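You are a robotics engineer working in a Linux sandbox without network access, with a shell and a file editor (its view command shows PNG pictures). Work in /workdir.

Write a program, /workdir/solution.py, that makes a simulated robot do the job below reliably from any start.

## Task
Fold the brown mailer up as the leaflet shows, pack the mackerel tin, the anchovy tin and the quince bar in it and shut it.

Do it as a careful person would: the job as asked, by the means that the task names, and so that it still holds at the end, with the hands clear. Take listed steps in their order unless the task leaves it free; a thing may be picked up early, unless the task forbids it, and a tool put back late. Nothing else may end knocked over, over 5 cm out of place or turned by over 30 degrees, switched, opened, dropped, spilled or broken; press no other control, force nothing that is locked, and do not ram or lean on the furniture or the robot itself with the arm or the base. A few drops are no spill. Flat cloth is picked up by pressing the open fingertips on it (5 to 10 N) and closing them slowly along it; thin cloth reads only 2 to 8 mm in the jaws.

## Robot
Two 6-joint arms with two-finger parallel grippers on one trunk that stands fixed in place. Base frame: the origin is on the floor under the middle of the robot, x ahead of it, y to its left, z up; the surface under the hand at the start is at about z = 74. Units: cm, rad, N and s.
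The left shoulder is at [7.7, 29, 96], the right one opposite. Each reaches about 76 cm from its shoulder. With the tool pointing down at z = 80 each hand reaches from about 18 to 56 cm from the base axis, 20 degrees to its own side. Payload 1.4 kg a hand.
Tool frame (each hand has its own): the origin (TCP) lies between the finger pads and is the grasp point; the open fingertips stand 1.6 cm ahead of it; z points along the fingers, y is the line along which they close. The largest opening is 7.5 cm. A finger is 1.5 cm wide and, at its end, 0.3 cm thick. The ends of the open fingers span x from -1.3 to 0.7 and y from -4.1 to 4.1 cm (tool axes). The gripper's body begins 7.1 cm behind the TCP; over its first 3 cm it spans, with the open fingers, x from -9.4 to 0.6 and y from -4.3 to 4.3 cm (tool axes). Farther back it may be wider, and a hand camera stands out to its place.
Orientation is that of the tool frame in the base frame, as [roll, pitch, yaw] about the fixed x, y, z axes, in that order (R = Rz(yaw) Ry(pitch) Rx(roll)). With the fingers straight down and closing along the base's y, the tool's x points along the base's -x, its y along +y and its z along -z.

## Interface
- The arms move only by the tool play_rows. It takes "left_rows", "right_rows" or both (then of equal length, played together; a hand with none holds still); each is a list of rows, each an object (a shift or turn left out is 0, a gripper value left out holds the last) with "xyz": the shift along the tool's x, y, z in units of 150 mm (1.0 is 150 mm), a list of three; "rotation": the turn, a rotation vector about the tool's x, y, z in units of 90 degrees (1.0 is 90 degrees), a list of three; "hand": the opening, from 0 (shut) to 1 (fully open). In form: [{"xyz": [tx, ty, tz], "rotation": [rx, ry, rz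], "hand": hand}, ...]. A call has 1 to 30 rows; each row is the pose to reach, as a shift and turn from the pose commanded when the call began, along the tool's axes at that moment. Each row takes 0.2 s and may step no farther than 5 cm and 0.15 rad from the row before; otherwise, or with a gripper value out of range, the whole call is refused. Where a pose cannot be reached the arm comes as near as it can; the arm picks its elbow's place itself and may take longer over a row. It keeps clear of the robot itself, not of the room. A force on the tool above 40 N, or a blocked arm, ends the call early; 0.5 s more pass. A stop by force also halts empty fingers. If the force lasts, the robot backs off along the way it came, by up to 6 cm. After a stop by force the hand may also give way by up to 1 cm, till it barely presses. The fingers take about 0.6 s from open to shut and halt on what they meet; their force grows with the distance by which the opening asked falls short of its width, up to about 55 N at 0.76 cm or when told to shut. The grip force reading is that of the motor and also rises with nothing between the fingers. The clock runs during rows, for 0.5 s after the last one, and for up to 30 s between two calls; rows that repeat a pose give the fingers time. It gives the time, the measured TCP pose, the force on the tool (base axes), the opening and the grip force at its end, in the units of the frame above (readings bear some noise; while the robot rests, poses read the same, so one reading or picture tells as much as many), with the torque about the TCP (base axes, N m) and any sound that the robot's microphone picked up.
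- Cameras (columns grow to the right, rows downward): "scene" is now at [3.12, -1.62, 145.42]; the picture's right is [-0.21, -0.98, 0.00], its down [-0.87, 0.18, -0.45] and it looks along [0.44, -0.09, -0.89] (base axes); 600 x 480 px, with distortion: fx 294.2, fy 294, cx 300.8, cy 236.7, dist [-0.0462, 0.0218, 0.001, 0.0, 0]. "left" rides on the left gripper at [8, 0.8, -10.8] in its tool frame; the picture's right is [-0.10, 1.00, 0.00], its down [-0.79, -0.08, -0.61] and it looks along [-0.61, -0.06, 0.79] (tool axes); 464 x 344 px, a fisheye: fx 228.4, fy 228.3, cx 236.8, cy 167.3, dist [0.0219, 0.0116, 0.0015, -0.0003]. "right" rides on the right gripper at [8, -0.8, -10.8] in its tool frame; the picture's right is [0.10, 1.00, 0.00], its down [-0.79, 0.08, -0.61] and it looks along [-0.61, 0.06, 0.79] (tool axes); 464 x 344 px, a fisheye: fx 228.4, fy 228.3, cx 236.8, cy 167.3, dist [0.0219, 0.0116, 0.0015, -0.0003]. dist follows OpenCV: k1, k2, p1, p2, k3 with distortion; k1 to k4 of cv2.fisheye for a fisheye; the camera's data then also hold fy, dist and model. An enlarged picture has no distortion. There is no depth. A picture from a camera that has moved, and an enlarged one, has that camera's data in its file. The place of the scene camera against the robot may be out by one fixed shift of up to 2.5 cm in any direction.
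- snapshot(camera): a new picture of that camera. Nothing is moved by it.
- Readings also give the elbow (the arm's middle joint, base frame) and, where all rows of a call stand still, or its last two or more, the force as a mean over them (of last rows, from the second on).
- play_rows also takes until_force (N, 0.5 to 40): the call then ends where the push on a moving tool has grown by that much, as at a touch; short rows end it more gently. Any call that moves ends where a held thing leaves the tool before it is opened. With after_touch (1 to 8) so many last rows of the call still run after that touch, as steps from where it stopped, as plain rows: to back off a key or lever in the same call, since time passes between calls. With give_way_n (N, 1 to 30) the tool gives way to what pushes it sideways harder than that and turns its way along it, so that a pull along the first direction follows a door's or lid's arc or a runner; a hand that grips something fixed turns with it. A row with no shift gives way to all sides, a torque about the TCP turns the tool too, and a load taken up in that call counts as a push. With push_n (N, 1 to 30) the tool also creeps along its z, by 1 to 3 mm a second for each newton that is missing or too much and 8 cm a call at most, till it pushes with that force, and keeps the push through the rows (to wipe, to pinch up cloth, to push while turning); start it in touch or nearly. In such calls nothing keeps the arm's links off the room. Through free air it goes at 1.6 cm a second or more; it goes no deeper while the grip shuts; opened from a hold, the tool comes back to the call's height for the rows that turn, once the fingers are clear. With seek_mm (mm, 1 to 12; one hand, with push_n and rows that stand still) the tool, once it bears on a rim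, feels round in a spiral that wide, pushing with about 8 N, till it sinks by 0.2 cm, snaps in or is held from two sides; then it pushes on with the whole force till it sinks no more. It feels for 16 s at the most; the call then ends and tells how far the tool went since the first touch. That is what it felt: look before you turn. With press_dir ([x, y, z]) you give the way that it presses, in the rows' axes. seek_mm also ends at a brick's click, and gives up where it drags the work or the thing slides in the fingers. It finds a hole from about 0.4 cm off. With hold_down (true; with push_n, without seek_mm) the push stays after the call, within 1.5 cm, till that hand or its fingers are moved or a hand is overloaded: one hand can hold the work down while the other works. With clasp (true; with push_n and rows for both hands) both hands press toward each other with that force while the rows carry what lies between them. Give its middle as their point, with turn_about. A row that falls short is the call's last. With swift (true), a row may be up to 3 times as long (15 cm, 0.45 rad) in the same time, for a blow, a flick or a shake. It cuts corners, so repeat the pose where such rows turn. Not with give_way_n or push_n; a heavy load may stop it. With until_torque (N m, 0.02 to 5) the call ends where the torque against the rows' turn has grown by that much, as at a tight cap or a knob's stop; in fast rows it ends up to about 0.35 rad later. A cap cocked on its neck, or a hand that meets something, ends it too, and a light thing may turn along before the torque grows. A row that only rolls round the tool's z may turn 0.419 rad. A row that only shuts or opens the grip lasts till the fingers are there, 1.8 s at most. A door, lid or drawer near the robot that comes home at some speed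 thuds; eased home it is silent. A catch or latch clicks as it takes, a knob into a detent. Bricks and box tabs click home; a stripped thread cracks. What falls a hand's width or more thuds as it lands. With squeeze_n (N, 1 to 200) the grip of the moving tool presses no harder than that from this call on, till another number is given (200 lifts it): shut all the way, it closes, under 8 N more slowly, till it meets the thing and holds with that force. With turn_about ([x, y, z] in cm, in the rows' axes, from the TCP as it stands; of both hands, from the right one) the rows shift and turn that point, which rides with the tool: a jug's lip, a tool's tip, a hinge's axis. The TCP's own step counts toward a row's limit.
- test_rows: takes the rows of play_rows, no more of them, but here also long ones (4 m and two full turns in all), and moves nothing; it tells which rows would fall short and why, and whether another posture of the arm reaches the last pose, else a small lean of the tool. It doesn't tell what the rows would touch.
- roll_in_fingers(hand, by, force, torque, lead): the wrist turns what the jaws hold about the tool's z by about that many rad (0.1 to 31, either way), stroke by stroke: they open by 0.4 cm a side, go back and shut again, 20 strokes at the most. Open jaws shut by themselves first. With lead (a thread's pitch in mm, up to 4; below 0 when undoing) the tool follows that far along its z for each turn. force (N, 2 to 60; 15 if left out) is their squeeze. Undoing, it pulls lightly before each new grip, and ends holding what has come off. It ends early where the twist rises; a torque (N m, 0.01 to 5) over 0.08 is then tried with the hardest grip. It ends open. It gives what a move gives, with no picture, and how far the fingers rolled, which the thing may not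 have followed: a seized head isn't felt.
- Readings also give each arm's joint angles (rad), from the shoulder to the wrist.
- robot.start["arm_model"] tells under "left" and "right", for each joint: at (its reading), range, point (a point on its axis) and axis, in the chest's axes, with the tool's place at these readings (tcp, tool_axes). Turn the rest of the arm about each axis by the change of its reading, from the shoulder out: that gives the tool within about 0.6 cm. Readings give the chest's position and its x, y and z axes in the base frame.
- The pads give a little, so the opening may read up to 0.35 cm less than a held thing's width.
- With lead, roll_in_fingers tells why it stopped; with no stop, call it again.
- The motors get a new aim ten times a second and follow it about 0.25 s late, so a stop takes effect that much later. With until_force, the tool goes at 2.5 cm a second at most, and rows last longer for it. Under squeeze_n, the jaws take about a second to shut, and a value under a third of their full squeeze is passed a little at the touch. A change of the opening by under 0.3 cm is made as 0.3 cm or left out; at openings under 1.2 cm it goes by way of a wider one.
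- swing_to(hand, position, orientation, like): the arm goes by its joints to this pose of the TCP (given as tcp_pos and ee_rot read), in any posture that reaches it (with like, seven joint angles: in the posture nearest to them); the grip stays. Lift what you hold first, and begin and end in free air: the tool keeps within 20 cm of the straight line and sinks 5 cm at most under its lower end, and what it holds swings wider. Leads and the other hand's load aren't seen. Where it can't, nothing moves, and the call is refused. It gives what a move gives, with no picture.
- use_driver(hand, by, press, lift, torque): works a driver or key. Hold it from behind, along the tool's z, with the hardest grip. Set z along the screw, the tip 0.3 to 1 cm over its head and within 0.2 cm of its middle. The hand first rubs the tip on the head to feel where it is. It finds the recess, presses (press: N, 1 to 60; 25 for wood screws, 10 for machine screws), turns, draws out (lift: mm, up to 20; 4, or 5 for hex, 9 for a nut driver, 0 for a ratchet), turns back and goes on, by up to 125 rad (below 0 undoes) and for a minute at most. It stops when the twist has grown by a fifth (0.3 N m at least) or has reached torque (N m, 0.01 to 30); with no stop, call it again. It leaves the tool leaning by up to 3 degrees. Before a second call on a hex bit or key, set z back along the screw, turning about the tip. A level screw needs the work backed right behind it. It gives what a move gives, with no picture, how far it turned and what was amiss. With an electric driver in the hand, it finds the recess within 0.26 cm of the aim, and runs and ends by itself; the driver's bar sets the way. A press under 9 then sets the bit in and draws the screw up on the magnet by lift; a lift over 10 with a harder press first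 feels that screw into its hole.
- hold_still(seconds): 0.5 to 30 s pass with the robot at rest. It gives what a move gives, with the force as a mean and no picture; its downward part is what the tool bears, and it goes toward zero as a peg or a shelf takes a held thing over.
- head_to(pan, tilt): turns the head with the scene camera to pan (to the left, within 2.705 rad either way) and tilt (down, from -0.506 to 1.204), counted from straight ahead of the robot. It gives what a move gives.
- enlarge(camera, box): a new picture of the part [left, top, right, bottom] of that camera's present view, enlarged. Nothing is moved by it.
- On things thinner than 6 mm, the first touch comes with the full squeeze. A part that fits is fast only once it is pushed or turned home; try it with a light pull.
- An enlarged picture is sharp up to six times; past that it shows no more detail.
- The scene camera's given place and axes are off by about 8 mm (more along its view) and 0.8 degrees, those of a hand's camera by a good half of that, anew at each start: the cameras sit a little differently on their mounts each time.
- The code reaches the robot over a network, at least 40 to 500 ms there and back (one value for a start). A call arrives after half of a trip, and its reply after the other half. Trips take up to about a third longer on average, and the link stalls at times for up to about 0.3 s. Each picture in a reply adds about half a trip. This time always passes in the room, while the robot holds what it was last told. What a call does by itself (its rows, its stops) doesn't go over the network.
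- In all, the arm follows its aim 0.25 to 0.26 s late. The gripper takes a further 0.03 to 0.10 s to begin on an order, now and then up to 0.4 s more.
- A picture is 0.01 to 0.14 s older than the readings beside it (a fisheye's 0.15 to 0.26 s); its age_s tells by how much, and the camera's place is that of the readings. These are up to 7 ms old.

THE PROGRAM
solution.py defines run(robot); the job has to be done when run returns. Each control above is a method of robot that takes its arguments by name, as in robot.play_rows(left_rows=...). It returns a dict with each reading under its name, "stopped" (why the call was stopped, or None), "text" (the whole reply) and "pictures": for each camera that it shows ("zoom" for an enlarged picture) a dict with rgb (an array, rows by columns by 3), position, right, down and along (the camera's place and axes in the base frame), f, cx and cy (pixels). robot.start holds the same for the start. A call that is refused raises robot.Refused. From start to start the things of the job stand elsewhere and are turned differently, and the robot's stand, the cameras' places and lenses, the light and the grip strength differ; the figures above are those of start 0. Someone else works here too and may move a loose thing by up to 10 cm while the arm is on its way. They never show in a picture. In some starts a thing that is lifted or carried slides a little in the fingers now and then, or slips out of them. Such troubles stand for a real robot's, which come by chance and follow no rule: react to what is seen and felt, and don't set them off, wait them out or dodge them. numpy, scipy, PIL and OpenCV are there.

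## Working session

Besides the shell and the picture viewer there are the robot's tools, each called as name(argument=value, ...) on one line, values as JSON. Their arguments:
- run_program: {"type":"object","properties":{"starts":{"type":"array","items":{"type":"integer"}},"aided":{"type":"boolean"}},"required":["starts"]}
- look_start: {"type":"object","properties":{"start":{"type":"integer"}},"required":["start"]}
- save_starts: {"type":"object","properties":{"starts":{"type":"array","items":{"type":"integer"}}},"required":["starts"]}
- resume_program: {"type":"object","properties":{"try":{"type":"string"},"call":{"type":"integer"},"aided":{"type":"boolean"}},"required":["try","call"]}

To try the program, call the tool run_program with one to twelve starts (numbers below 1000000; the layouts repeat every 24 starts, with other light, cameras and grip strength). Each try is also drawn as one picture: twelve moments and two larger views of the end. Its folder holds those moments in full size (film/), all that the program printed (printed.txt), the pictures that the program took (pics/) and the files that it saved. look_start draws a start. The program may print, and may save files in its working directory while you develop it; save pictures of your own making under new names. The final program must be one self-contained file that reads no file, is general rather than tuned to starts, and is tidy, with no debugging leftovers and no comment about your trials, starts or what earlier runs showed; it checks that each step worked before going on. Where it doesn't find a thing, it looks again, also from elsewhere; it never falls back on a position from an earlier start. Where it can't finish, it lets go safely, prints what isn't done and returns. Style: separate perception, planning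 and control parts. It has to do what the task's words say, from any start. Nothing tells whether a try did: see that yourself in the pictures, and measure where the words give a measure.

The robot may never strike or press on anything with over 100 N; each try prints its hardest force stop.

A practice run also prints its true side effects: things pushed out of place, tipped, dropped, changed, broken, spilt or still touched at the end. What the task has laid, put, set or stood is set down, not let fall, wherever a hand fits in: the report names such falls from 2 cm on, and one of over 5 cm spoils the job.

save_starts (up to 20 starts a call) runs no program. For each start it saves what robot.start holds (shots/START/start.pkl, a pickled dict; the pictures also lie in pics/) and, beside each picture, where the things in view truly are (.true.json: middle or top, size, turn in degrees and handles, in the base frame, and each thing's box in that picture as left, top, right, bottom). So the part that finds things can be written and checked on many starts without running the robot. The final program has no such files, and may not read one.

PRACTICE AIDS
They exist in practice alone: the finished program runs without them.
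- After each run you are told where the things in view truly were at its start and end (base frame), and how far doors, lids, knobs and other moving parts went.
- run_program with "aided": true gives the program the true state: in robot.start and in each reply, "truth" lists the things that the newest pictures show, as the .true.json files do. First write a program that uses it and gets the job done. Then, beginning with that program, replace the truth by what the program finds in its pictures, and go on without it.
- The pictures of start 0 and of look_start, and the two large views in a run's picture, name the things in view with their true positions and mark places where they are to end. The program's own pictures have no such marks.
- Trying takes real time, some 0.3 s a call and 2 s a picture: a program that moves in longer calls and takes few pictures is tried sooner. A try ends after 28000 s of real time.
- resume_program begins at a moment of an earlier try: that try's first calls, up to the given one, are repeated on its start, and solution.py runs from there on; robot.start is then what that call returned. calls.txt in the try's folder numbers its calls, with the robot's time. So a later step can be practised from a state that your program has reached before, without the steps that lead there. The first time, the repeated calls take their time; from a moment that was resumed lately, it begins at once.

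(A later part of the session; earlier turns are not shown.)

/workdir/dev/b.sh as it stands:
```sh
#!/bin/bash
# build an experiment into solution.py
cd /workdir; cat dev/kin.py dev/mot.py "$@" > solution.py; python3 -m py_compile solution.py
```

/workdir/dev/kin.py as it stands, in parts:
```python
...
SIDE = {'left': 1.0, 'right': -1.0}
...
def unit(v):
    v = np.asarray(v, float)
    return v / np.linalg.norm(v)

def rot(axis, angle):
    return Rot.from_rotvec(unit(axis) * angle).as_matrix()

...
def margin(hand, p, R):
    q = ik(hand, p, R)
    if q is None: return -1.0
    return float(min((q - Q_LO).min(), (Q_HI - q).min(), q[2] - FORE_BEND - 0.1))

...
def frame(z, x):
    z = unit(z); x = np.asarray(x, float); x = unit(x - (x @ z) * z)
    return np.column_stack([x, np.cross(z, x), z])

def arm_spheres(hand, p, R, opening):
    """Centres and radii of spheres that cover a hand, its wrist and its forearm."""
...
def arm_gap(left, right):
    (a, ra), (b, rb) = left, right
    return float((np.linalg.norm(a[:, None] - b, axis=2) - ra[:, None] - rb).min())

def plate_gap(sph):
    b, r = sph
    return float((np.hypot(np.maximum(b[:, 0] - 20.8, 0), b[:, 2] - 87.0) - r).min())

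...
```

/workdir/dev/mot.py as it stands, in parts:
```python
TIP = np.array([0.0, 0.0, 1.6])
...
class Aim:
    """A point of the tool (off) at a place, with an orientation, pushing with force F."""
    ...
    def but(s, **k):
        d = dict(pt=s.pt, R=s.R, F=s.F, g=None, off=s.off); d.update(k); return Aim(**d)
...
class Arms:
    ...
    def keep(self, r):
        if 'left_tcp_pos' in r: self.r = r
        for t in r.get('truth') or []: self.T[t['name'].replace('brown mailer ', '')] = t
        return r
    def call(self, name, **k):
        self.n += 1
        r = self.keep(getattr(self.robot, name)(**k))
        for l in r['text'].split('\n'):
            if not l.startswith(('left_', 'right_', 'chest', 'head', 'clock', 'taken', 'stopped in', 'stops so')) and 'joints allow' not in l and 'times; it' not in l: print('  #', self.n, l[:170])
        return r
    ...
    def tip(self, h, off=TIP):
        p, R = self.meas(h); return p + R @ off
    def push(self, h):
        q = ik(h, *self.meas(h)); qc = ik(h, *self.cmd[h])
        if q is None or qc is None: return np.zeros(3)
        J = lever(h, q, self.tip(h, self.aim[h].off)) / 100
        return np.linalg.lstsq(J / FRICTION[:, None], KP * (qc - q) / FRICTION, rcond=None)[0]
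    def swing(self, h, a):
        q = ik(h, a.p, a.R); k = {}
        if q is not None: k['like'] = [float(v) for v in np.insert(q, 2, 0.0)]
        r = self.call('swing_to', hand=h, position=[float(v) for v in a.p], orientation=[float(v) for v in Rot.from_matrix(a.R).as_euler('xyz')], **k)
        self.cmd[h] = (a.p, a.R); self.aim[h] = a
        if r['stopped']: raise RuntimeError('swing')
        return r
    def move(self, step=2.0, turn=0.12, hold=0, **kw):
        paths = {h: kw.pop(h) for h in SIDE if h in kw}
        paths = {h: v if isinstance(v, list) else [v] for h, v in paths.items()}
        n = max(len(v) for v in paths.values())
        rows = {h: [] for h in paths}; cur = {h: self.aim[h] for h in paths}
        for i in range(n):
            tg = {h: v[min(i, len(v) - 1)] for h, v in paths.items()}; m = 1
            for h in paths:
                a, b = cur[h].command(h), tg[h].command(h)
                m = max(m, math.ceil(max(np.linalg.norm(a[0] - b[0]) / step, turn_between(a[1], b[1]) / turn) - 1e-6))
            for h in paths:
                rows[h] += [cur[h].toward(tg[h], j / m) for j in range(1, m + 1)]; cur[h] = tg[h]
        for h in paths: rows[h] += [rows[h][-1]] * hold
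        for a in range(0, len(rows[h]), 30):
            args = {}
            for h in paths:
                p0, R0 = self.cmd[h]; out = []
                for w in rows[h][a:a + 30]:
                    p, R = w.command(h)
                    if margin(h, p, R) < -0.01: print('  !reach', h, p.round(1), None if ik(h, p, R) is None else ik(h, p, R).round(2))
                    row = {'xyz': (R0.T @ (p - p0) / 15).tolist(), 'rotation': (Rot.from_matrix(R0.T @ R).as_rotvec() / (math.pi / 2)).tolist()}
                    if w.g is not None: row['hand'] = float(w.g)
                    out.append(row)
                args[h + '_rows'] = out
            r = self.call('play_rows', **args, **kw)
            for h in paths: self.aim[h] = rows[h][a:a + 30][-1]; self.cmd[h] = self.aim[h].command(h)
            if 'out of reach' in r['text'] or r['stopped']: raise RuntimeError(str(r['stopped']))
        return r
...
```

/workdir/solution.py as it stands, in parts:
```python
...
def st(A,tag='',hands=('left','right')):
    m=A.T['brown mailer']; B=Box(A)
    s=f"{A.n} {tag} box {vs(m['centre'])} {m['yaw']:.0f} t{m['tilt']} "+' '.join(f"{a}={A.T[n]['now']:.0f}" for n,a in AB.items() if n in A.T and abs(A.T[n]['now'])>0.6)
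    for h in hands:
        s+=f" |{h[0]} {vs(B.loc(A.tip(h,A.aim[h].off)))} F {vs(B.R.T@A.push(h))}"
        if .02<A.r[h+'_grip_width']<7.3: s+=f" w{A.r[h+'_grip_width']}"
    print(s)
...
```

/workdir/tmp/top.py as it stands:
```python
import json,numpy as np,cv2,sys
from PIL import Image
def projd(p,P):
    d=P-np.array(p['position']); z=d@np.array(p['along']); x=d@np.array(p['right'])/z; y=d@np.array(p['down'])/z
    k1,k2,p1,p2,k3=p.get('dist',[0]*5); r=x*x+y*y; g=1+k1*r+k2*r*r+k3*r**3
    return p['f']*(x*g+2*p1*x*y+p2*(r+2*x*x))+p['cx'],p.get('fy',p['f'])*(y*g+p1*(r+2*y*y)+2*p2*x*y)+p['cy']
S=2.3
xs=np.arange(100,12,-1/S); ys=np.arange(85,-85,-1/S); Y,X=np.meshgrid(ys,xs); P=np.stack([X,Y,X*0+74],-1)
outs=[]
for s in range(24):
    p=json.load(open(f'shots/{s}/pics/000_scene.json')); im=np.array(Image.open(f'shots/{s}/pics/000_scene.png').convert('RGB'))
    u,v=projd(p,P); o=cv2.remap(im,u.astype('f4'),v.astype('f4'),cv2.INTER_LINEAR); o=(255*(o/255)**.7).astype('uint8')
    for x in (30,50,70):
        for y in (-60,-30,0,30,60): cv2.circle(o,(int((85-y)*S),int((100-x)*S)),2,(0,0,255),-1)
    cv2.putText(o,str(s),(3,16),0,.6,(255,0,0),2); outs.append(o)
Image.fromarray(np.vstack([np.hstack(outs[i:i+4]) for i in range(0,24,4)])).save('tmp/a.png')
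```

View /workdir/tmp/leaf.png

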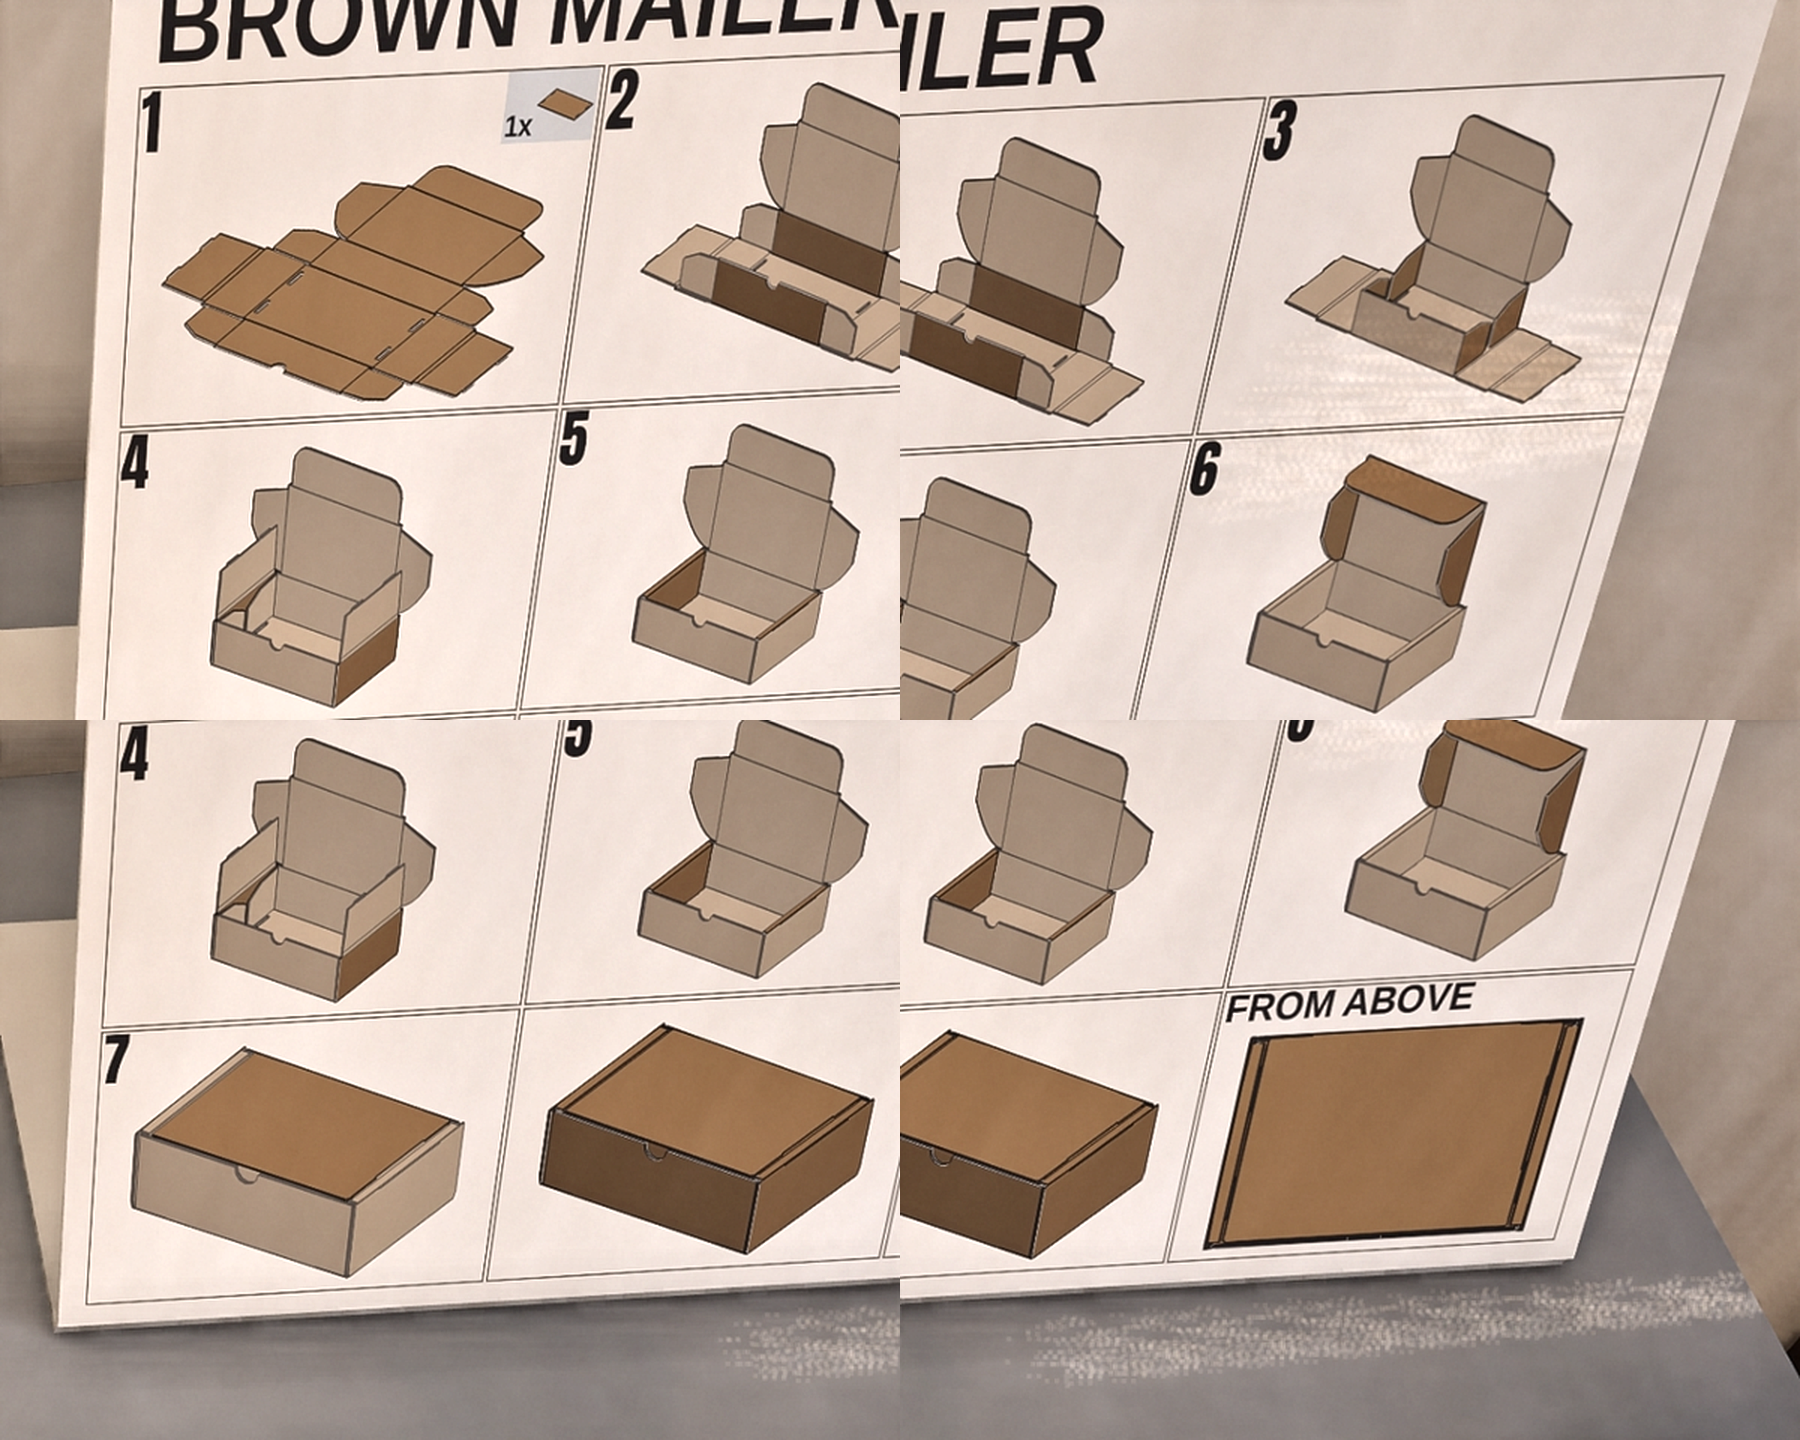

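```bash
cd /workdir; ls runs/032_start23 runs/032_start23/* | head -40; cat runs/032_start23/calls.txt | head -20; cat runs/032_start23/printed.txt | head -30; python3 -c "import matplotlib; print(matplotlib.__version__)"; python3 - <<'E'
import json
for s in range(24):
    T=json.load(open(f'/workdir/shots/{s}/pics/000_scene.true.json'))['things']
    d={t['name']:t for t in T}
    print(s,' '.join(f"{k[:4]}({d[k]['centre'][0]:.0f},{d[k]['centre'][1]:.0f},{d[k]['yaw']:.0f})" if k in d else k[:4]+'?' for k in('brown mailer','mackerel tin','anchovy tin','quince bar')))
E
```

```text
runs/032_start23/calls.txt
runs/032_start23/film.png
runs/032_start23/printed.txt
runs/032_start23/solution.py

runs/032_start23:
calls.txt
film
film.png
pics
printed.txt
solution.py

runs/032_start23/film:
00_0s.png
01_9s.png
02_14s.png
03_20s.png
04_26s.png
05_36s.png
06_43s.png
07_55s.png
08_61s.png
09_74s.png
10_79s.png
11_84s.png

runs/032_start23/pics:
000_left.json
000_left.png
000_right.json
000_right.png
000_scene.json
000_scene.png
003_scene.json
003_scene.png
011_scene.json
011_scene.png
1 1.4 s swing_to
2 3.2 s swing_to
3 3.5 s snapshot
4 5.3 s swing_to
5 6.7 s play_rows
6 8.9 s play_rows
7 12.9 s play_rows
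8 14.5 s swing_to
9 14.8 s snapshot
10 17.3 s play_rows
11 19.8 s play_rows
12 20.8 s play_rows
13 21.8 s play_rows
14 22.8 s play_rows
15 23.8 s play_rows
16 24.8 s play_rows
17 25.8 s play_rows
18 28.8 s play_rows
19 31.0 s play_rows
20 33.2 s play_rows
12 -7 -10 7 0.2,0.2,-12.7 0/0.1 1/0.2 4/0.5 5/0.7 7/0.9 9/1.1
12 -7 -10 4 0.2,0.2,-12.8 0/0.1 2/0.3 3/0.4 5/0.7 1/1.4 SLIP
12 -12 -20 7 0.4,0.4,-12.8 1/0.2 1/0.2 3/0.4 5/0.6 7/0.9 8/1.0
20 -7 -10 7 0.2,0.3,-12.6 1/0.2 1/0.3 3/0.5 5/0.6 1/1.6 SLIP
12 -15 0 7 0.4,0.5,-12.5 0/0.1 1/0.3 3/0.4 4/0.6 6/0.8 8/1.0 -0/2.0 SLIP
  !reach left [42.1 11.8 78.7] [ 0.39  1.32  0.62  1.55  1.37 -0.  ]
  !reach left [42.  12.7 78.9] [ 0.39  1.45  0.37  1.73  1.41 -0.1 ]
  !reach left [41.8 13.6 79.1] None
  !reach left [41.8 13.3 78.1] None
  !reach left [41.7 12.9 77.1] None
  !reach left [41.7 12.9 76.1] None
  # 54 left hand out of reach, approached as far as the arm can: row 3 (row 3: joint 4 at its end (1 is at the shoulder); short by 0.8 cm and 0.105 rad)
Traceback (most recent call last):
  File "solution.py", line 242, in run
    A.move(left=[f(-14.5,3),f(-13.8,1),f(-13.8,0,(0,0,-5))],right=hold(0),step=1.5); z0=B.loc(A.tip('left',off))[2]
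    ~~~~~~^^^^^^^^^^^^^^^^^^^^^^^^^^^^^^^^^^^^^^^^^^^^^^^^^^^^^^^^^^^^^^^^^^^^^^^^^
  File "solution.py", line 184, in move
    if 'out of reach' in r['text'] or r['stopped']: raise RuntimeError(str(r['stopped']))
                                                    ^^^^^^^^^^^^^^^^^^^^^^^^^^^^^^^^^^^^^
RuntimeError: None
0 brow(42,2,-140) mack(50,32,-24) anch(36,24,-176) quin(38,-49,59)
1 brow(55,-10,62) mack(49,32,-111) anch(51,19,150) quin(40,-64,80)
2 brow(46,16,-152) mack(62,40,116) anch(47,51,-124) quin(44,-32,-51)
3 brow(43,-7,-1) mack(51,42,24) anch(37,34,171) quin(49,-32,-57)
4 brow(41,2,-90) mack(31,48,-151) anch(63,26,11) quin(46,-37,110)
5 brow(40,-12,-98) mack(60,15,-54) anch(42,22,-57) quin(49,-50,161)
6 brow(38,3,-98) mack(33,40,178) anch(62,25,-158) quin(32,-33,-61)
7 brow(43,3,-58) mack(55,35,-45) anch(30,49,98) quin(42,-28,-51)
8 brow(44,6,-47) mack(53,53,-80) anch(66,40,6) quin(58,-36,4)
9 brow(51,-1,128) mack(74,9,-155) anch(47,28,113) quin(53,-44,29)
10 brow(44,6,172) mack(65,37,-129) anch(38,30,-65) quin(44,-41,-121)
11 brow(48,3,-147) mack(50,32,148) anch(64,36,128) quin(40,-20,61)
12 brow(50,-9,9) mack(61,25,82) anch(38,38,178) quin(40,-42,-79)
13 brow(49,5,-173) mack(52,34,-98) anch(30,42,-60) quin(38,-33,41)
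14 brow(40,8,-51) mack(51,43,-78) anch(36,39,57) quin(42,-27,-54)
15 brow(40,6,-94) mack(36,42,137) anch(53,39,-65) quin(60,-16,51)
16 brow(46,-7,74) mack(65,44,-81) anch(45,28,-33) quin(47,-37,-74)
17 brow(39,-6,-131) mack(69,30,-154) anch(37,20,46) quin(51,-40,-132)
18 brow(39,2,-79) mack(62,30,-73) anch(45,39,-103) quin(35,-30,-10)
19 brow(41,-3,-115) mack(36,35,35) anch(54,23,-69) quin(52,-42,-101)
20 brow(38,6,-111) mack(41,43,139) anch(31,32,-8) quin(54,-20,-65)
21 brow(39,13,-90) mack(55,34,148) anch(42,45,-150) quin(55,-18,168)
22 brow(35,9,-97) mack(57,32,109) anch(45,50,-91) quin(38,-35,-4)
23 brow(44,2,170) mack(63,33,96) anch(47,37,-20) quin(52,-31,93)Traceback (most recent call last):
  File "<string>", line 1, in <module>
    import matplotlib; print(matplotlib.__version__)
    ^^^^^^^^^^^^^^^^^
ModuleNotFoundError: No module named 'matplotlib'
```

```bash
cd /workdir; for r in 032_start23 031_start23 027_start23; do echo "=== $r"; sed -n '/^def run/,$p' runs/$r/solution.py; done; cat runs/027_start23/printed.txt runs/031_start23/printed.txt | cut -c1-220
```

```text
=== 032_start23
def run(robot):
    A=Arms(robot); park(A); B=Box(A)
    RH=lean(40,90,0)
    A.swing('right',B.aim((2,0,7),RH))
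    A.move(right=B.aim((2,0,2),RH,g=0),squeeze_n=200)
    A.move(right=B.aim((2,0,.5),RH,[0,0,-5]),step=0.7)
    hp=B.loc(A.tip('right'))
    hold=lambda N:B.aim(hp,RH,[0,-N,-22])
    A.move(right=hold(0),step=0.7)
    R=lean(12,-90,0); k=-np.sign(R[1,1]); off=(0,k*3.85,1.6)
    f=lambda Y,Z,F=(0,0,0),tl=0:B.aim((3.5,Y,Z),RX(tl)@R,F,off=off)
    A.swing('left',f(-17,8)); A.call('snapshot',camera='scene')
    for al,sd,yw,N in ((12,-7,-10,7),(12,-7,-10,4),(12,-12,-20,7),(20,-7,-10,7),(12,-15,0,7),(12,-25,-25,7),(30,-7,-10,7),(12,0,-10,7),(12,0,0,7),(12,7,10,7),(12,0,10,7),(8,-7,-10,7)):
        R=RZ(yw)@RY(sd)@lean(al,-90,0)
        A.move(left=[f(-14.5,3),f(-13.8,1),f(-13.8,0,(0,0,-5))],right=hold(0),step=1.5); z0=B.loc(A.tip('left',off))[2]
        A.move(left=f(-12.7,z0,(0,N+1,-4)),right=hold(N*.7),step=.7); _,y0,z1=B.loc(A.tip('left',off))
        out=[]
        for Z in (.2,.5,.8,1.1,1.4,1.7,2,2.3):
            A.move(left=f(y0,z0+Z,(0,N,3))); a=A.T['front wall']['now']; p=B.loc(A.tip('left',off))
            out.append(f'{a:.0f}/{p[2]-z1:.1f}')
            if p[1]>-11.5: out.append('SLIP'); break
            if a>8: break
        print(al,sd,yw,N,vs([z0,z1,y0]),*out)
        y,z=B.loc(A.tip('left',off))[1:]
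        A.move(left=[f(y,z),f(min(y,-11)-2,z+1.5),f(-11,2),f(-11,.3,(0,0,-6)),f(-11,2)],right=hold(0),step=2)
        if A.T['front wall']['now']>1.5: print('set'); break
=== 031_start23
def run(robot):
    A=Arms(robot); A.sc=A.call('snapshot',camera='scene')['pictures']['scene']; B=Box(A)
    f=lambda Y,Z,F=(0,0,0),tl=45,**k:B.aim((3.5,Y,Z),lean(tl,-90,0),F,**k)
    A.swing('left',f(-12,4))
    def arc(a,r=4.8,T=0):
        c,s=math.cos(math.radians(a)),math.sin(math.radians(a))
        return f(-6.4-r*c-.4*s,.4+r*s-.3*c,(0,T*s,T*c),tl=np.interp(a,[90,160],[45,30]))
    for top,T,wait in ((135,5,0),(135,5,20),(150,8,0),(150,8,10),(165,12,0),(170,18,0)):
        A.move(left=[arc(a,T=T*min(1,a/120)) for a in range(60,top,15)]+[arc(top,T=T)],step=2,hold=2); st(A,top,['left'])
        if wait: A.call('hold_still',seconds=wait); st(A,'wait',['left'])
        A.move(left=[arc(a) for a in range(135,40,-15)],step=2); st(A,'rel',[])
    A.call('hold_still',seconds=25); st(A,'wait',[])
    zoom(A,B.P(0,0,3),60)
=== 027_start23
def run(robot):
    A=Arms(robot); park(A); B=Box(A)
    RH=lean(40,90,0)
    A.swing('right',B.aim((2,0,7),RH))
    A.move(right=B.aim((2,0,2),RH,g=0),squeeze_n=10)
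    A.move(right=B.aim((2,0,.5),RH,[0,0,-5]),step=0.7)
    hp=B.loc(A.tip('right'))
    hold=lambda N:B.aim(hp,RH,[0,-N,-22])
    A.move(right=hold(0),step=0.7)
    R=lean(12,-90,0); k=-np.sign(R[1,1]); off=(0,k*3.85,1.6)
    f=lambda Y,Z,F=(0,0,0),tl=0:B.aim((3.5,Y,Z),RX(tl)@R,F,off=off)
    A.swing('left',f(-17,8)); A.call('snapshot',camera='scene')
    def arc(a,N,T=4,r=6.26):
        c,s=math.cos(math.radians(a)),math.sin(math.radians(a))
        return f(y0+r-r*c,z0+r*s,(0,N*c+T*s,-N*s+T*c),tl=max(0,a-15)*.4)
    for al,sd,yw,N in ((12,0,0,10),(12,7,10,10),(12,-7,-10,10),(6,0,0,12)):
        R=RZ(yw)@RY(sd)@lean(al,-90,0)
        A.move(left=[f(-14.5,3),f(-13.8,1),f(-13.8,0,(0,0,-5))],right=hold(0),step=1.5); z0=B.loc(A.tip('left',off))[2]
        A.move(left=f(-12.7,z0,(0,N,-5)),right=hold(N*.7),step=.7); _,y0,z1=B.loc(A.tip('left',off))
        A.move(left=[arc(a,N,5) for a in (2,15,30)]+[arc(45,N*.7,3),arc(60,N*.5,2)],step=4,turn=.14); st(A,(al,sd,yw,N),['left'])
        y,z=B.loc(A.tip('left',off))[1:]
        A.move(left=[f(y,z,tl=18),f(min(y,-10)-4,z+1.5,tl=18)],right=hold(0),step=1); print('  rest',A.T['front wall']['now'])
        if A.T['front wall']['now']>4: break
12 (12, 0, 0, 10) box 43.9,2.2,74.1 170 t0  |l 3.7,-7.6,4.6 F 0.0,-0.3,2.0
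  rest 0.0
16 (12, 7, 10, 10) box 43.9,2.2,74.1 170 t0 F=1 |l 4.3,-7.8,4.6 F -0.3,0.0,3.0
  rest 1.2
20 (12, -7, -10, 10) box 43.9,2.2,74.1 170 t0 F=30 |l 3.2,-11.9,3.3 F -0.3,8.1,3.7
  rest 9.8
3 135 box 43.8,2.0,74.1 170 t0 F=135 lfe=-2 rfe=-2 |l 3.8,-3.0,3.7 F 0.2,2.5,-3.6
4 rel box 43.8,2.0,74.1 170 t0 F=78 lfe=-1 rfe=-1
5 135 box 43.8,2.0,74.1 170 t0 F=136 lfe=-3 rfe=-3 |l 3.8,-3.0,3.6 F 0.2,2.4,-3.4
6 wait box 43.8,2.0,74.1 170 t0 F=136 lfe=-3 rfe=-3 |l 3.8,-3.0,3.6 F 0.2,2.4,-3.4
7 rel box 43.8,2.0,74.1 170 t0 F=80 lfe=-1 rfe=-1
8 150 box 43.8,2.0,74.1 170 t0 F=142 lfe=-16 rfe=-16 |l 4.0,-2.3,3.5 F -0.6,4.8,-9.9
9 rel box 43.8,2.0,74.1 170 t0 F=82 lfe=-3 rfe=-3
10 150 box 43.8,2.0,74.1 170 t0 F=143 lfe=-3 rfe=-17 |l 4.1,-2.2,3.5 F -0.5,4.6,-10.1
11 wait box 43.8,2.0,74.1 170 t0 F=144 lfe=-21 rfe=-21 |l 4.0,-2.2,3.4 F -0.5,4.1,-9.2
12 rel box 43.8,2.0,74.1 170 t0 F=86 lfe=-9 rfe=-9
13 165 box 43.8,2.0,74.1 170 t0 F=150 lfe=-40 rfe=-40 |l 4.2,-1.1,3.2 F -0.7,3.4,-15.8
14 rel box 43.8,2.0,74.1 170 t0 F=88 lfe=-22 rfe=-22
15 170 box 43.8,2.0,74.1 170 t0 F=77 lfe=-22 rfe=-22 |l 4.7,-2.2,0.2 F -0.6,1.7,-12.1
16 rel box 43.8,2.1,74.1 170 t0 F=51 lfe=-6 rfe=-6
17 wait box 43.8,2.1,74.1 170 t0 F=51 lfe=-6 rfe=-6
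```

```bash
cd /workdir
cat > dev/util.py <<'E'
np.set_printoptions(precision=2, suppress=True, linewidth=200)
import pickle, os, json
def proj(p,P):
    d=np.asarray(P)-p['position']; z=d@p['along']
    return np.array([p['f']*(d@p['right'])/z+p['cx'],p['f']*(d@p['down'])/z+p['cy']])
AB={'front wall':'F','back wall':'B','lid':'Ld','tuck flap':'Tk','left front ear':'lfe','left back ear':'lbe','right front ear':'rfe','right back ear':'rbe','left outer wall':'lo','left wall top':'lt','left inner wall':'li','right outer wall':'ro','right wall top':'rt','right inner wall':'ri','left lid wing':'lw','right lid wing':'rw'}
def vs(v,n=1): return ','.join(f'{x:.{n}f}' for x in v)
def st(A,tag='',hands=()):
    m=A.T['brown mailer']; B=Box(A)
    s=f"{A.n} {tag} box {vs(m['centre'])} {m['yaw']:.0f} t{m['tilt']} "+' '.join(f"{a}={A.T[n]['now']:.0f}" for n,a in AB.items() if n in A.T and abs(A.T[n]['now'])>1.5)
    for h in hands:
        s+=f" |{h[0]} {vs(B.loc(A.tip(h,A.aim[h].off)))} F {vs(B.R.T@A.push(h))}"
        if .02<A.r[h+'_grip_width']<7.3: s+=f" w{A.r[h+'_grip_width']}"
    print(s)
def lean(tilt,toward,xdir):
    """tool pointing down, its body leaning by tilt deg toward heading 'toward' (deg); camera side at heading xdir"""
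    t=np.radians(toward); x=np.radians(xdir)
    return rot([-math.sin(t),math.cos(t),0],np.radians(tilt))@frame([0,0,-1],[math.cos(x),math.sin(x),0])
def zoom(A,P,w=70):
    sc=A.sc; c=proj(sc,P)
    return A.call('enlarge',camera='scene',box=[int(c[0]-w),int(c[1]-w*.8),int(c[0]+w),int(c[1]+w*.8)])
def snap(A): A.sc=A.call('snapshot',camera='scene')['pictures']['scene']
def park(A):
    A.swing('left',Aim([25,45,98],lean(0,0,180))); A.swing('right',Aim([25,-45,98],lean(0,0,180))); snap(A)
FLIP=np.diag([1,-1,1.])
class Box:
    """mailer frame; m=-1 mirrors X (and swaps the hands)"""
    def __init__(s,A,m=1,pose=None):
        if pose is None: t=A.T['brown mailer']; pose=(*t['centre'][:2],t['yaw'])
        s.pose=np.array(pose,float); s.yaw=pose[2]; s.m=m
        s.R=rot([0,0,1],math.radians(s.yaw))@np.diag([m,1,1.]); s.c=np.array([*pose[:2],74.0])
        s.L,s.Rt=('left','right') if m>0 else ('right','left'); s.T=np.eye(3) if m>0 else FLIP
    def P(s,X,Y,Z): return s.c+s.R@np.array([X,Y,Z],float)
    def aim(s,pt,R,F=(0,0,0),g=None,off=TIP): return Aim(s.P(*pt),s.R@R@s.T,s.R@np.array(F,float),g,s.T@np.array(off,float))
    def loc(s,p): return s.R.T@(p-s.c)
    def at(s,A,h): return s.loc(A.tip(h,A.aim[h].off))
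def gaps(A):
    S={h:arm_spheres(h,*A.cmd[h],A.r[h+'_grip_width']/7.5) for h in SIDE}
    return round(arm_gap(S['left'],S['right']),1),round(plate_gap(S['left']),1),round(plate_gap(S['right']),1)
def RX(d): return rot([1,0,0],math.radians(d))
def RY(d): return rot([0,1,0],math.radians(d))
def RZ(d): return rot([0,0,1],math.radians(d))
def cs(a): return math.cos(math.radians(a)),math.sin(math.radians(a))
def hz(A,h,off,w=40):
    """zoom of the hand camera about a tool point"""
    s=-SIDE[h]*-1
    pos=np.array([8,.8*s,-10.8]); ri=unit([-.10*s,1,0]); al=unit([-.61,-.06*s,.79]); dn=np.cross(al,ri)
    d=np.array(off,float)-pos; x,y,z=d@ri,d@dn,d@al; r=math.hypot(x,y); th=math.atan2(r,z)
    u,v=236.8+228.4*th*x/r,167.3+228.4*th*y/r
    return A.call('enlarge',camera=h,box=[int(u-w),int(v-w*.75),int(u+w),int(v+w*.75)])
def ck(A,name):
    if getattr(A.robot,'mock',0): return
    pickle.dump({k:(v if k!='aim' else {h:a.__dict__ for h,a in v.items()}) for k,v in A.__dict__.items() if k in('n','cmd','aim','T','sc','mem')},open(f'ck_{name}.pkl','wb')); print('CK',name,A.n)
def load(A,run,name):
    d=pickle.load(open(f'/workdir/runs/{run}/ck_{name}.pkl','rb'))
    for h,a in d.pop('aim').items(): A.aim[h]=Aim(**a)
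    A.__dict__.update(d)
    if 'left_tcp_pos' not in A.robot.start: A.call('hold_still',seconds=.5)
E
cat > dev/s1.py <<'E'
SPOTS=np.array([(a*x,y) for a in(1,-1) for x,y in((7,-9.5),(12.5,-9.3),(12.5,9.3),(7.5,3.5),(7.5,-3.5),(13.5,3.5),(13.5,-3.5),(20.5,3),(20.5,-3),(7,9.5),(6.5,16),(6.5,22),(5,28))]+[(0,-9),(0,9.5),(0,19),(0,28)])
def wrap(a): return (a+180)%360-180
def reaching(h,p,least=12):
    """Orientation that leans toward the hand's shoulder as far as needed to reach p."""
    d=np.array([6,30*SIDE[h]])-p[:2]; hd=math.degrees(math.atan2(d[1],d[0]))
    return lean(float(np.clip((np.hypot(*d)-40)*2.2+least,least,42)),hd,hd)
def plan_stroke(pose,goal):
    d=np.array([goal[0]-pose[0],goal[1]-pose[1],wrap(goal[2]-pose[2])]); best=None
    for part in (1,.75,.5,.33,.2):
        if abs(d[2])*part>75: continue
        n=max(2,int(abs(d[2])*part/10)+1)
        boxes=[Box(None,pose=pose+d*part*t) for t in np.linspace(0,1,n)]
        ok={}
        for h in SIDE:
            ok[h]=[]
            for s in SPOTS:
                P=[b.P(*s,.3) for b in boxes]
                if all(p[0]>29 and p[1]*SIDE[h]>-8 and margin(h,p-reaching(h,p)@TIP,reaching(h,p))>.1 for p in P): ok[h].append(np.array(P))
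        for a in ok['left']:
            for b in ok['right']:
                if (a[:,1]-b[:,1]).min()<15: continue
                score=part*min(np.linalg.norm(a[0]-b[0]),34)**1.5
                if best is None or score>best[0]: best=(score,a,b,part)
    return best
def drag(A,goal):
    for k in range(8):
        B=Box(A); pose=B.pose
        if np.hypot(*(pose-goal)[:2])<1.5 and abs(wrap(pose[2]-goal[2]))<5: break
        _,a,b,part=plan_stroke(pose,goal); paths=dict(left=a,right=b); N=6
        up=np.array([0,0,1.])
        A.move(**{h:[Aim(P[0]+6*up,reaching(h,P[0]),g=0),Aim(P[0]+1.5*up,reaching(h,P[0]))] for h,P in paths.items()},step=4)
        A.move(**{h:Aim(P[0],reaching(h,P[0]),-N*up) for h,P in paths.items()},step=.8)
        go={}
        for h,P in paths.items():
            P=P+up*(A.tip(h)[2]-P[0,2]); V=np.gradient(P,axis=0); V/=np.maximum(np.linalg.norm(V,axis=1),.3)[:,None]
            go[h]=[Aim(p,reaching(h,p),N*(.4*v-up)) for p,v in zip(P,V)]
        A.move(**go,step=2)
        st(A,f'drag {part} sep {np.linalg.norm(a[0]-b[0]):.0f} '+vs(B.loc(a[0])[:2])+' '+vs(B.loc(b[0])[:2])+' lag '+' '.join(vs((A.tip(h)-go[h][-1].pt)[:2]) for h in SIDE))
        A.move(**{h:[Aim(A.tip(h),A.aim[h].R,-2*up),Aim(A.tip(h)+5*up,A.aim[h].R)] for h in SIDE},step=2)
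def press(A,B,h,XY,R,N=20,above=7):
    """Set the shut fingers on the card and hold it down; gives the aim for a sideways counter force."""
    A.move(**{h:[B.aim((*XY,above),R,g=0),B.aim((*XY,2),R)]},step=4)
    A.move(**{h:B.aim((*XY,.5),R,(0,0,-5))},step=.7); p=B.at(A,h)
    hold=lambda fx=0,fy=0:B.aim(p,R,(fx,fy,-N))
    A.move(**{h:hold()},step=.8)
    return hold
def lift_off(A,h,up=6):
    a=A.aim[h]; p=A.tip(h,a.off); A.move(**{h:[a.but(pt=p,F=(0,0,-2)),a.but(pt=p+[0,0,up],F=(0,0,0))]},step=2)
def front_wall(A,m):
    B=Box(A,m); h,o=B.L,B.Rt; X=4.5
    hold=press(A,B,o,(X,17),lean(25,90,0),N=14)
    low=lambda g:(0,3.75*g+.1,1.6)
    f=lambda Y,Z,F=(0,0,0),tl=12,g=1:B.aim((X,Y,Z),lean(tl,-90,0),F,g=g,off=low(g))
    A.move(**{h:[f(-16,7),f(-14.5,3),f(-13.9,1)]},step=4)
    A.move(**{h:f(-13.9,0,(0,0,-5))},step=1); z0=B.at(A,h)[2]; N=5
    A.move(**{h:f(-12.7,z0,(0,N+1,-4)),o:hold(0,-3)},step=.7); _,y0,z1=B.at(A,h); st(A,'edge',[h])
    A.move(**{h:[f(y0+Z*Z/50,z0+Z,(0,N,2),12+max(0,Z-1)*8) for Z in (.3,1,2,3,4,5)]},step=3); st(A,'up',[h]); hz(A,h,(0,2,0),70)
    A.move(**{h:f(y0+3,3,tl=45),o:hold()},step=1); st(A,'under',[h]); hz(A,h,(0,2,0),70)
    lift_off(A,o); st(A,'free',[h])
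    def arc(a,g=None,F=(0,0,0),r=3.8):
        c,s=cs(a); return B.aim((X,-6.4-r*c,.3+r*s),lean(90-a,-90,0),F,g=g)
    A.move(**{h:[f(y0+3,3,tl=45,g=g) for g in (.8,.6,.4,.2,0)]},hold=4,squeeze_n=200); st(A,'pinched',[h]); hz(A,h,(0,0,0),70)
    A.move(**{o:Aim([28,-38*m,92],lean(0,0,180))},step=4)
    for top in (90,120,136):
        A.move(**{h:[arc(a,F=(0,0,-2)) for a in range(45 if top==90 else top-15,top,15)]+[arc(top,F=(0,0,-2))]}); st(A,top,[h])
    A.move(**{h:[arc(a) for a in (120,105,90,80)]}); st(A,'back',[h])
    A.move(**{h:[arc(80,g=.4)]*3+[arc(80,r=10)]}); st(A,'rel')
E
cat > dev/e1.py <<'E'
def run(robot):
    A=Arms(robot); park(A)
    drag(A,np.array([38,3,-155.])); ck(A,'drag'); snap(A)
    front_wall(A,1); ck(A,'front')
E
cat > dev/mock.py <<'E'
# ideal robot for checking reach and self-collision offline: python3 dev/mock.py x y yaw
import sys,numpy as np
sys.path.insert(0,'/workdir'); import solution as S
from scipy.spatial.transform import Rotation as Rot
class M:
    mock=1
    class Refused(Exception): pass
    def __init__(s,pose):
        s.pose=pose; s.p={'left':(np.array([25,45,98.]),S.lean(0,0,180)),'right':(np.array([25,-45,98.]),S.lean(0,0,180))}; s.g={'left':1,'right':1}; s.start=s.rep(); s.n=0
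    def rep(s):
        r={'text':'','stopped':None,'truth':[{'name':'brown mailer','centre':[*s.pose[:2],74.1],'yaw':s.pose[2],'tilt':0}],'pictures':{'scene':dict(position=np.array([3,0,145.]),along=np.array([.44,0,-.89]),right=np.array([0,-1,0]),down=np.array([-.89,0,-.44]),f=294,cx=300,cy=240)}}
        for h,(p,R) in s.p.items(): r[h+'_tcp_pos']=p; r[h+'_ee_rot']=Rot.from_matrix(R).as_euler('xyz'); r[h+'_grip_width']=7.5*s.g[h]
        return r
    def check(s):
        m=[S.margin(h,*s.p[h]) for h in s.p]
        if min(m)<=-1: return m+[0,0]
        sp=[S.arm_spheres(h,*s.p[h],s.g[h]) for h in s.p]
        return m+[S.arm_gap(*sp),min(map(S.plate_gap,sp))]
    def say(s,w):
        if min(w[:2])<.1 or min(w[2:])<2: print('  ??',s.n,'margin L,R, gap, plate',np.round(w,2))
    def play_rows(s,**k):
        s.n+=1; p0=dict(s.p); W=[]
        for i in range(max(len(k.get(h+'_rows',[])) for h in s.p)):
            for h in s.p:
                if h+'_rows' in k:
                    w=k[h+'_rows'][i]; p,R=p0[h]; s.p[h]=(p+R@np.array(w['xyz'])*15,R@Rot.from_rotvec(np.array(w['rotation'])*np.pi/2).as_matrix()); s.g[h]=w.get('hand',s.g[h])
            W.append(s.check())
        s.say(np.min(W,0)); return s.rep()
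    def swing_to(s,hand,position,orientation,**k):
        s.n+=1; s.p[hand]=(np.array(position),Rot.from_euler('xyz',orientation).as_matrix()); s.say(s.check()); return s.rep()
    def __getattr__(s,n):
        def f(**k): s.n+=1; return s.rep()
        return f
S.st=lambda A,tag='',hands=():None
S.load=lambda A,*a:S.snap(A)
S.run(M([float(v) for v in sys.argv[1:4]]))
E
dev/b.sh dev/util.py dev/s1.py dev/e1.py; for p in "38 3 -155"; do python3 dev/mock.py $p 2>&1 | cut -c1-120 | head -30; done
```

```text
  # 1 
  # 2 
  # 3 
  # 4 
  # 5 
  # 6 
  # 7 
  ?? 8 margin L,R, gap, plate [ 0.21  0.8  24.71 -0.15]
  # 8 
  ?? 9 margin L,R, gap, plate [ 0.75  0.8  24.96 -0.82]
  # 9 
  ?? 10 margin L,R, gap, plate [ 0.76  0.79 18.64 -0.32]
  # 10 
  # 11 
  # 12 
  ?? 13 margin L,R, gap, plate [ 0.53  0.79 18.51  0.61]
  # 13 
  # 14 
  ?? 15 margin L,R, gap, plate [ 0.55  0.64 19.33  0.61]
  # 15 
  ?? 16 margin L,R, gap, plate [ 0.47  0.64 20.52 -0.83]
  # 16 
  # 17 
  ?? 18 margin L,R, gap, plate [ 0.47  0.39 25.85 -0.04]
  # 18 
  ?? 19 margin L,R, gap, plate [ 0.36  0.39 36.24 -1.  ]
  # 19 
  ?? 20 margin L,R, gap, plate [ 0.06  0.39 26.12  3.59]
  # 20 
  !reach left [32.9  3.7 77.8] [0.76 1.29 0.74 1.68 1.79 1.27]
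```

```bash
cd /workdir; sed -i "s/            if not l.startswith(('left_'/            if l and not l.startswith(('left_'/" dev/mot.py; dev/b.sh dev/util.py dev/s1.py dev/e1.py; cat > tmp/t.py <<'E'
import sys; sys.path.insert(0,'/workdir')
from solution import *
def ev(h,aims,g=0):
    m=min(margin(h,a.p,a.R) for a in aims)
    if m<=-1: return -1,0
    return m,min(plate_gap(arm_spheres(h,a.p,a.R,g)) for a in aims)
for yaw in (-140,-155,-170,-180,-195):
  print('yaw',yaw)
  for cx in (34,37,40,43):
    row=[]
    for cy in (-4,2,8,14,20):
        B=Box(None,pose=(cx,cy,yaw)); X=2.5
        arc=lambda a,r=3.8:B.aim((X,-6.4-r*cs(a)[0],.3+r*cs(a)[1]),lean(90-a,-90,0))
        f=lambda Y,Z,tl:B.aim((X,Y,Z),lean(tl,-90,0),off=(0,3.85,1.6))
        a=ev('left',[f(-14,0,12),f(-12,5,45),arc(45)],1); b=ev('left',[arc(90),arc(138)])
        t=max(ev('right',[B.aim((x,31,0),lean(12,90,0),off=(0,-3.85,1.6)),B.aim((x,29,8),lean(30,90,0),off=(0,-3.85,1.6))],1) for x in (0,3,6))
        row.append(f'{a[0]:.1f}/{a[1]:.0f} {b[0]:.2f}/{b[1]:.0f} {t[0]:.1f}/{t[1]:.0f}'.ljust(22))
    print(cx,'|'.join(row))
E
python3 tmp/t.py
```

```text
yaw -140
34 0.3/-1 -1.00/0 -0.2/20|0.1/-1 -1.00/0 -0.1/20|0.0/-1 -0.27/2 -0.2/20|0.1/-1 -0.07/2 -1.0/0 |0.2/-1 0.07/2 -1.0/0  
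37 0.3/-1 -1.00/0 -1.0/0 |0.2/-1 -1.00/0 -1.0/0 |0.1/-1 -0.56/4 -1.0/0 |0.2/-1 -0.19/4 -1.0/0 |0.3/-1 -0.03/4 -1.0/0 
40 0.4/-0 -1.00/0 -1.0/0 |0.3/-0 -1.00/0 -1.0/0 |0.3/-0 -1.00/0 -1.0/0 |0.3/-0 -0.38/7 -1.0/0 |0.4/-0 -0.16/7 -1.0/0 
43 0.6/2 -1.00/0 -1.0/0  |0.4/2 -1.00/0 -1.0/0  |0.4/2 -1.00/0 -1.0/0  |0.4/2 -1.00/0 -1.0/0  |0.5/2 -0.36/9 -1.0/0  
yaw -155
34 0.4/-1 -1.00/0 0.2/12 |0.3/-1 -1.00/0 0.3/12 |0.3/-1 -0.21/2 0.4/12 |0.4/-1 0.00/2 0.5/12  |0.5/-1 0.17/2 0.5/12  
37 0.5/-0 -1.00/0 0.1/15 |0.4/-0 -1.00/0 0.2/15 |0.4/-0 -0.39/4 0.3/15 |0.5/-0 -0.10/4 0.3/15 |0.6/-0 0.08/4 0.4/15  
40 0.6/1 -1.00/0 0.0/18  |0.5/1 -1.00/0 0.1/18  |0.5/1 -1.00/0 0.2/18  |0.6/1 -0.24/7 0.2/18  |0.7/1 -0.02/7 0.2/18  
43 0.7/4 -1.00/0 -1.0/0  |0.7/4 -1.00/0 -0.1/21 |0.7/4 -1.00/0 -0.1/21 |0.7/4 -1.00/0 -1.0/0  |0.8/4 -0.16/9 -1.0/0  
yaw -170
34 0.6/-1 -1.00/0 0.5/3  |0.6/-1 -1.00/0 0.6/3  |0.6/-1 -0.10/3 0.7/3  |0.7/-1 0.13/3 0.8/3   |0.7/-1 0.31/3 0.9/3   
37 0.7/2 -1.00/0 0.5/6   |0.7/2 -1.00/0 0.6/6   |0.7/2 -0.21/5 0.7/6   |0.8/2 0.05/5 0.8/6    |0.7/2 0.25/5 0.8/6    
40 0.9/5 -1.00/0 0.4/9   |0.8/5 -1.00/0 0.5/9   |0.8/5 -1.00/0 0.6/9   |0.8/5 -0.04/7 0.7/9   |0.7/5 0.17/7 0.7/9    
43 0.9/8 -1.00/0 0.3/12  |0.8/8 -1.00/0 0.4/12  |0.8/8 -1.00/0 0.5/12  |0.8/8 -0.19/10 0.6/12 |0.7/8 0.08/10 0.7/12  
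yaw -180
34 0.8/2 -1.00/0 0.6/-1  |0.8/2 -0.36/2 0.8/1   |0.8/2 0.01/2 0.8/4    |0.8/2 0.24/2 0.9/4    |0.6/2 0.44/2 1.0/4    
37 0.8/5 -1.00/0 0.6/1   |0.8/5 -1.00/0 0.8/1   |0.8/5 -0.07/5 0.8/4   |0.7/5 0.18/5 0.9/4    |0.5/5 0.39/5 1.0/4    
40 0.8/8 -1.00/0 0.6/4   |0.8/8 -1.00/0 0.7/4   |0.8/8 -0.20/8 0.8/4   |0.7/8 0.11/8 0.9/4    |0.5/8 0.34/8 1.0/4    
43 0.8/11 -1.00/0 0.6/7  |0.8/11 -1.00/0 0.7/7  |0.8/11 -1.00/0 0.8/7  |0.6/11 0.01/11 0.9/7  |0.4/11 0.26/11 0.9/7  
yaw -195
34 0.8/5 -1.00/0 0.6/-1  |0.8/5 -0.07/1 0.6/-1  |0.6/5 0.22/1 0.6/-1   |0.5/5 0.45/1 0.6/-1   |0.3/5 0.68/1 0.7/-1   
37 0.8/8 -1.00/0 0.7/-0  |0.7/8 -0.18/4 0.7/-0  |0.6/8 0.18/4 0.7/-0   |0.4/8 0.43/4 0.7/-0   |0.3/8 0.66/4 0.8/-0   
40 0.7/11 -1.00/0 0.8/3  |0.6/11 -1.00/0 0.8/3  |0.5/11 0.12/7 0.8/3   |0.3/11 0.39/7 0.8/3   |0.2/11 0.63/7 0.9/3   
43 0.6/14 -1.00/0 0.8/3  |0.5/14 -1.00/0 0.9/6  |0.4/14 0.03/10 1.0/6  |0.2/14 0.34/10 1.0/6  |0.1/14 0.59/10 1.1/6  
```

```bash
cd /workdir; python3 tmp/top.py
```

```text
(no output)
```

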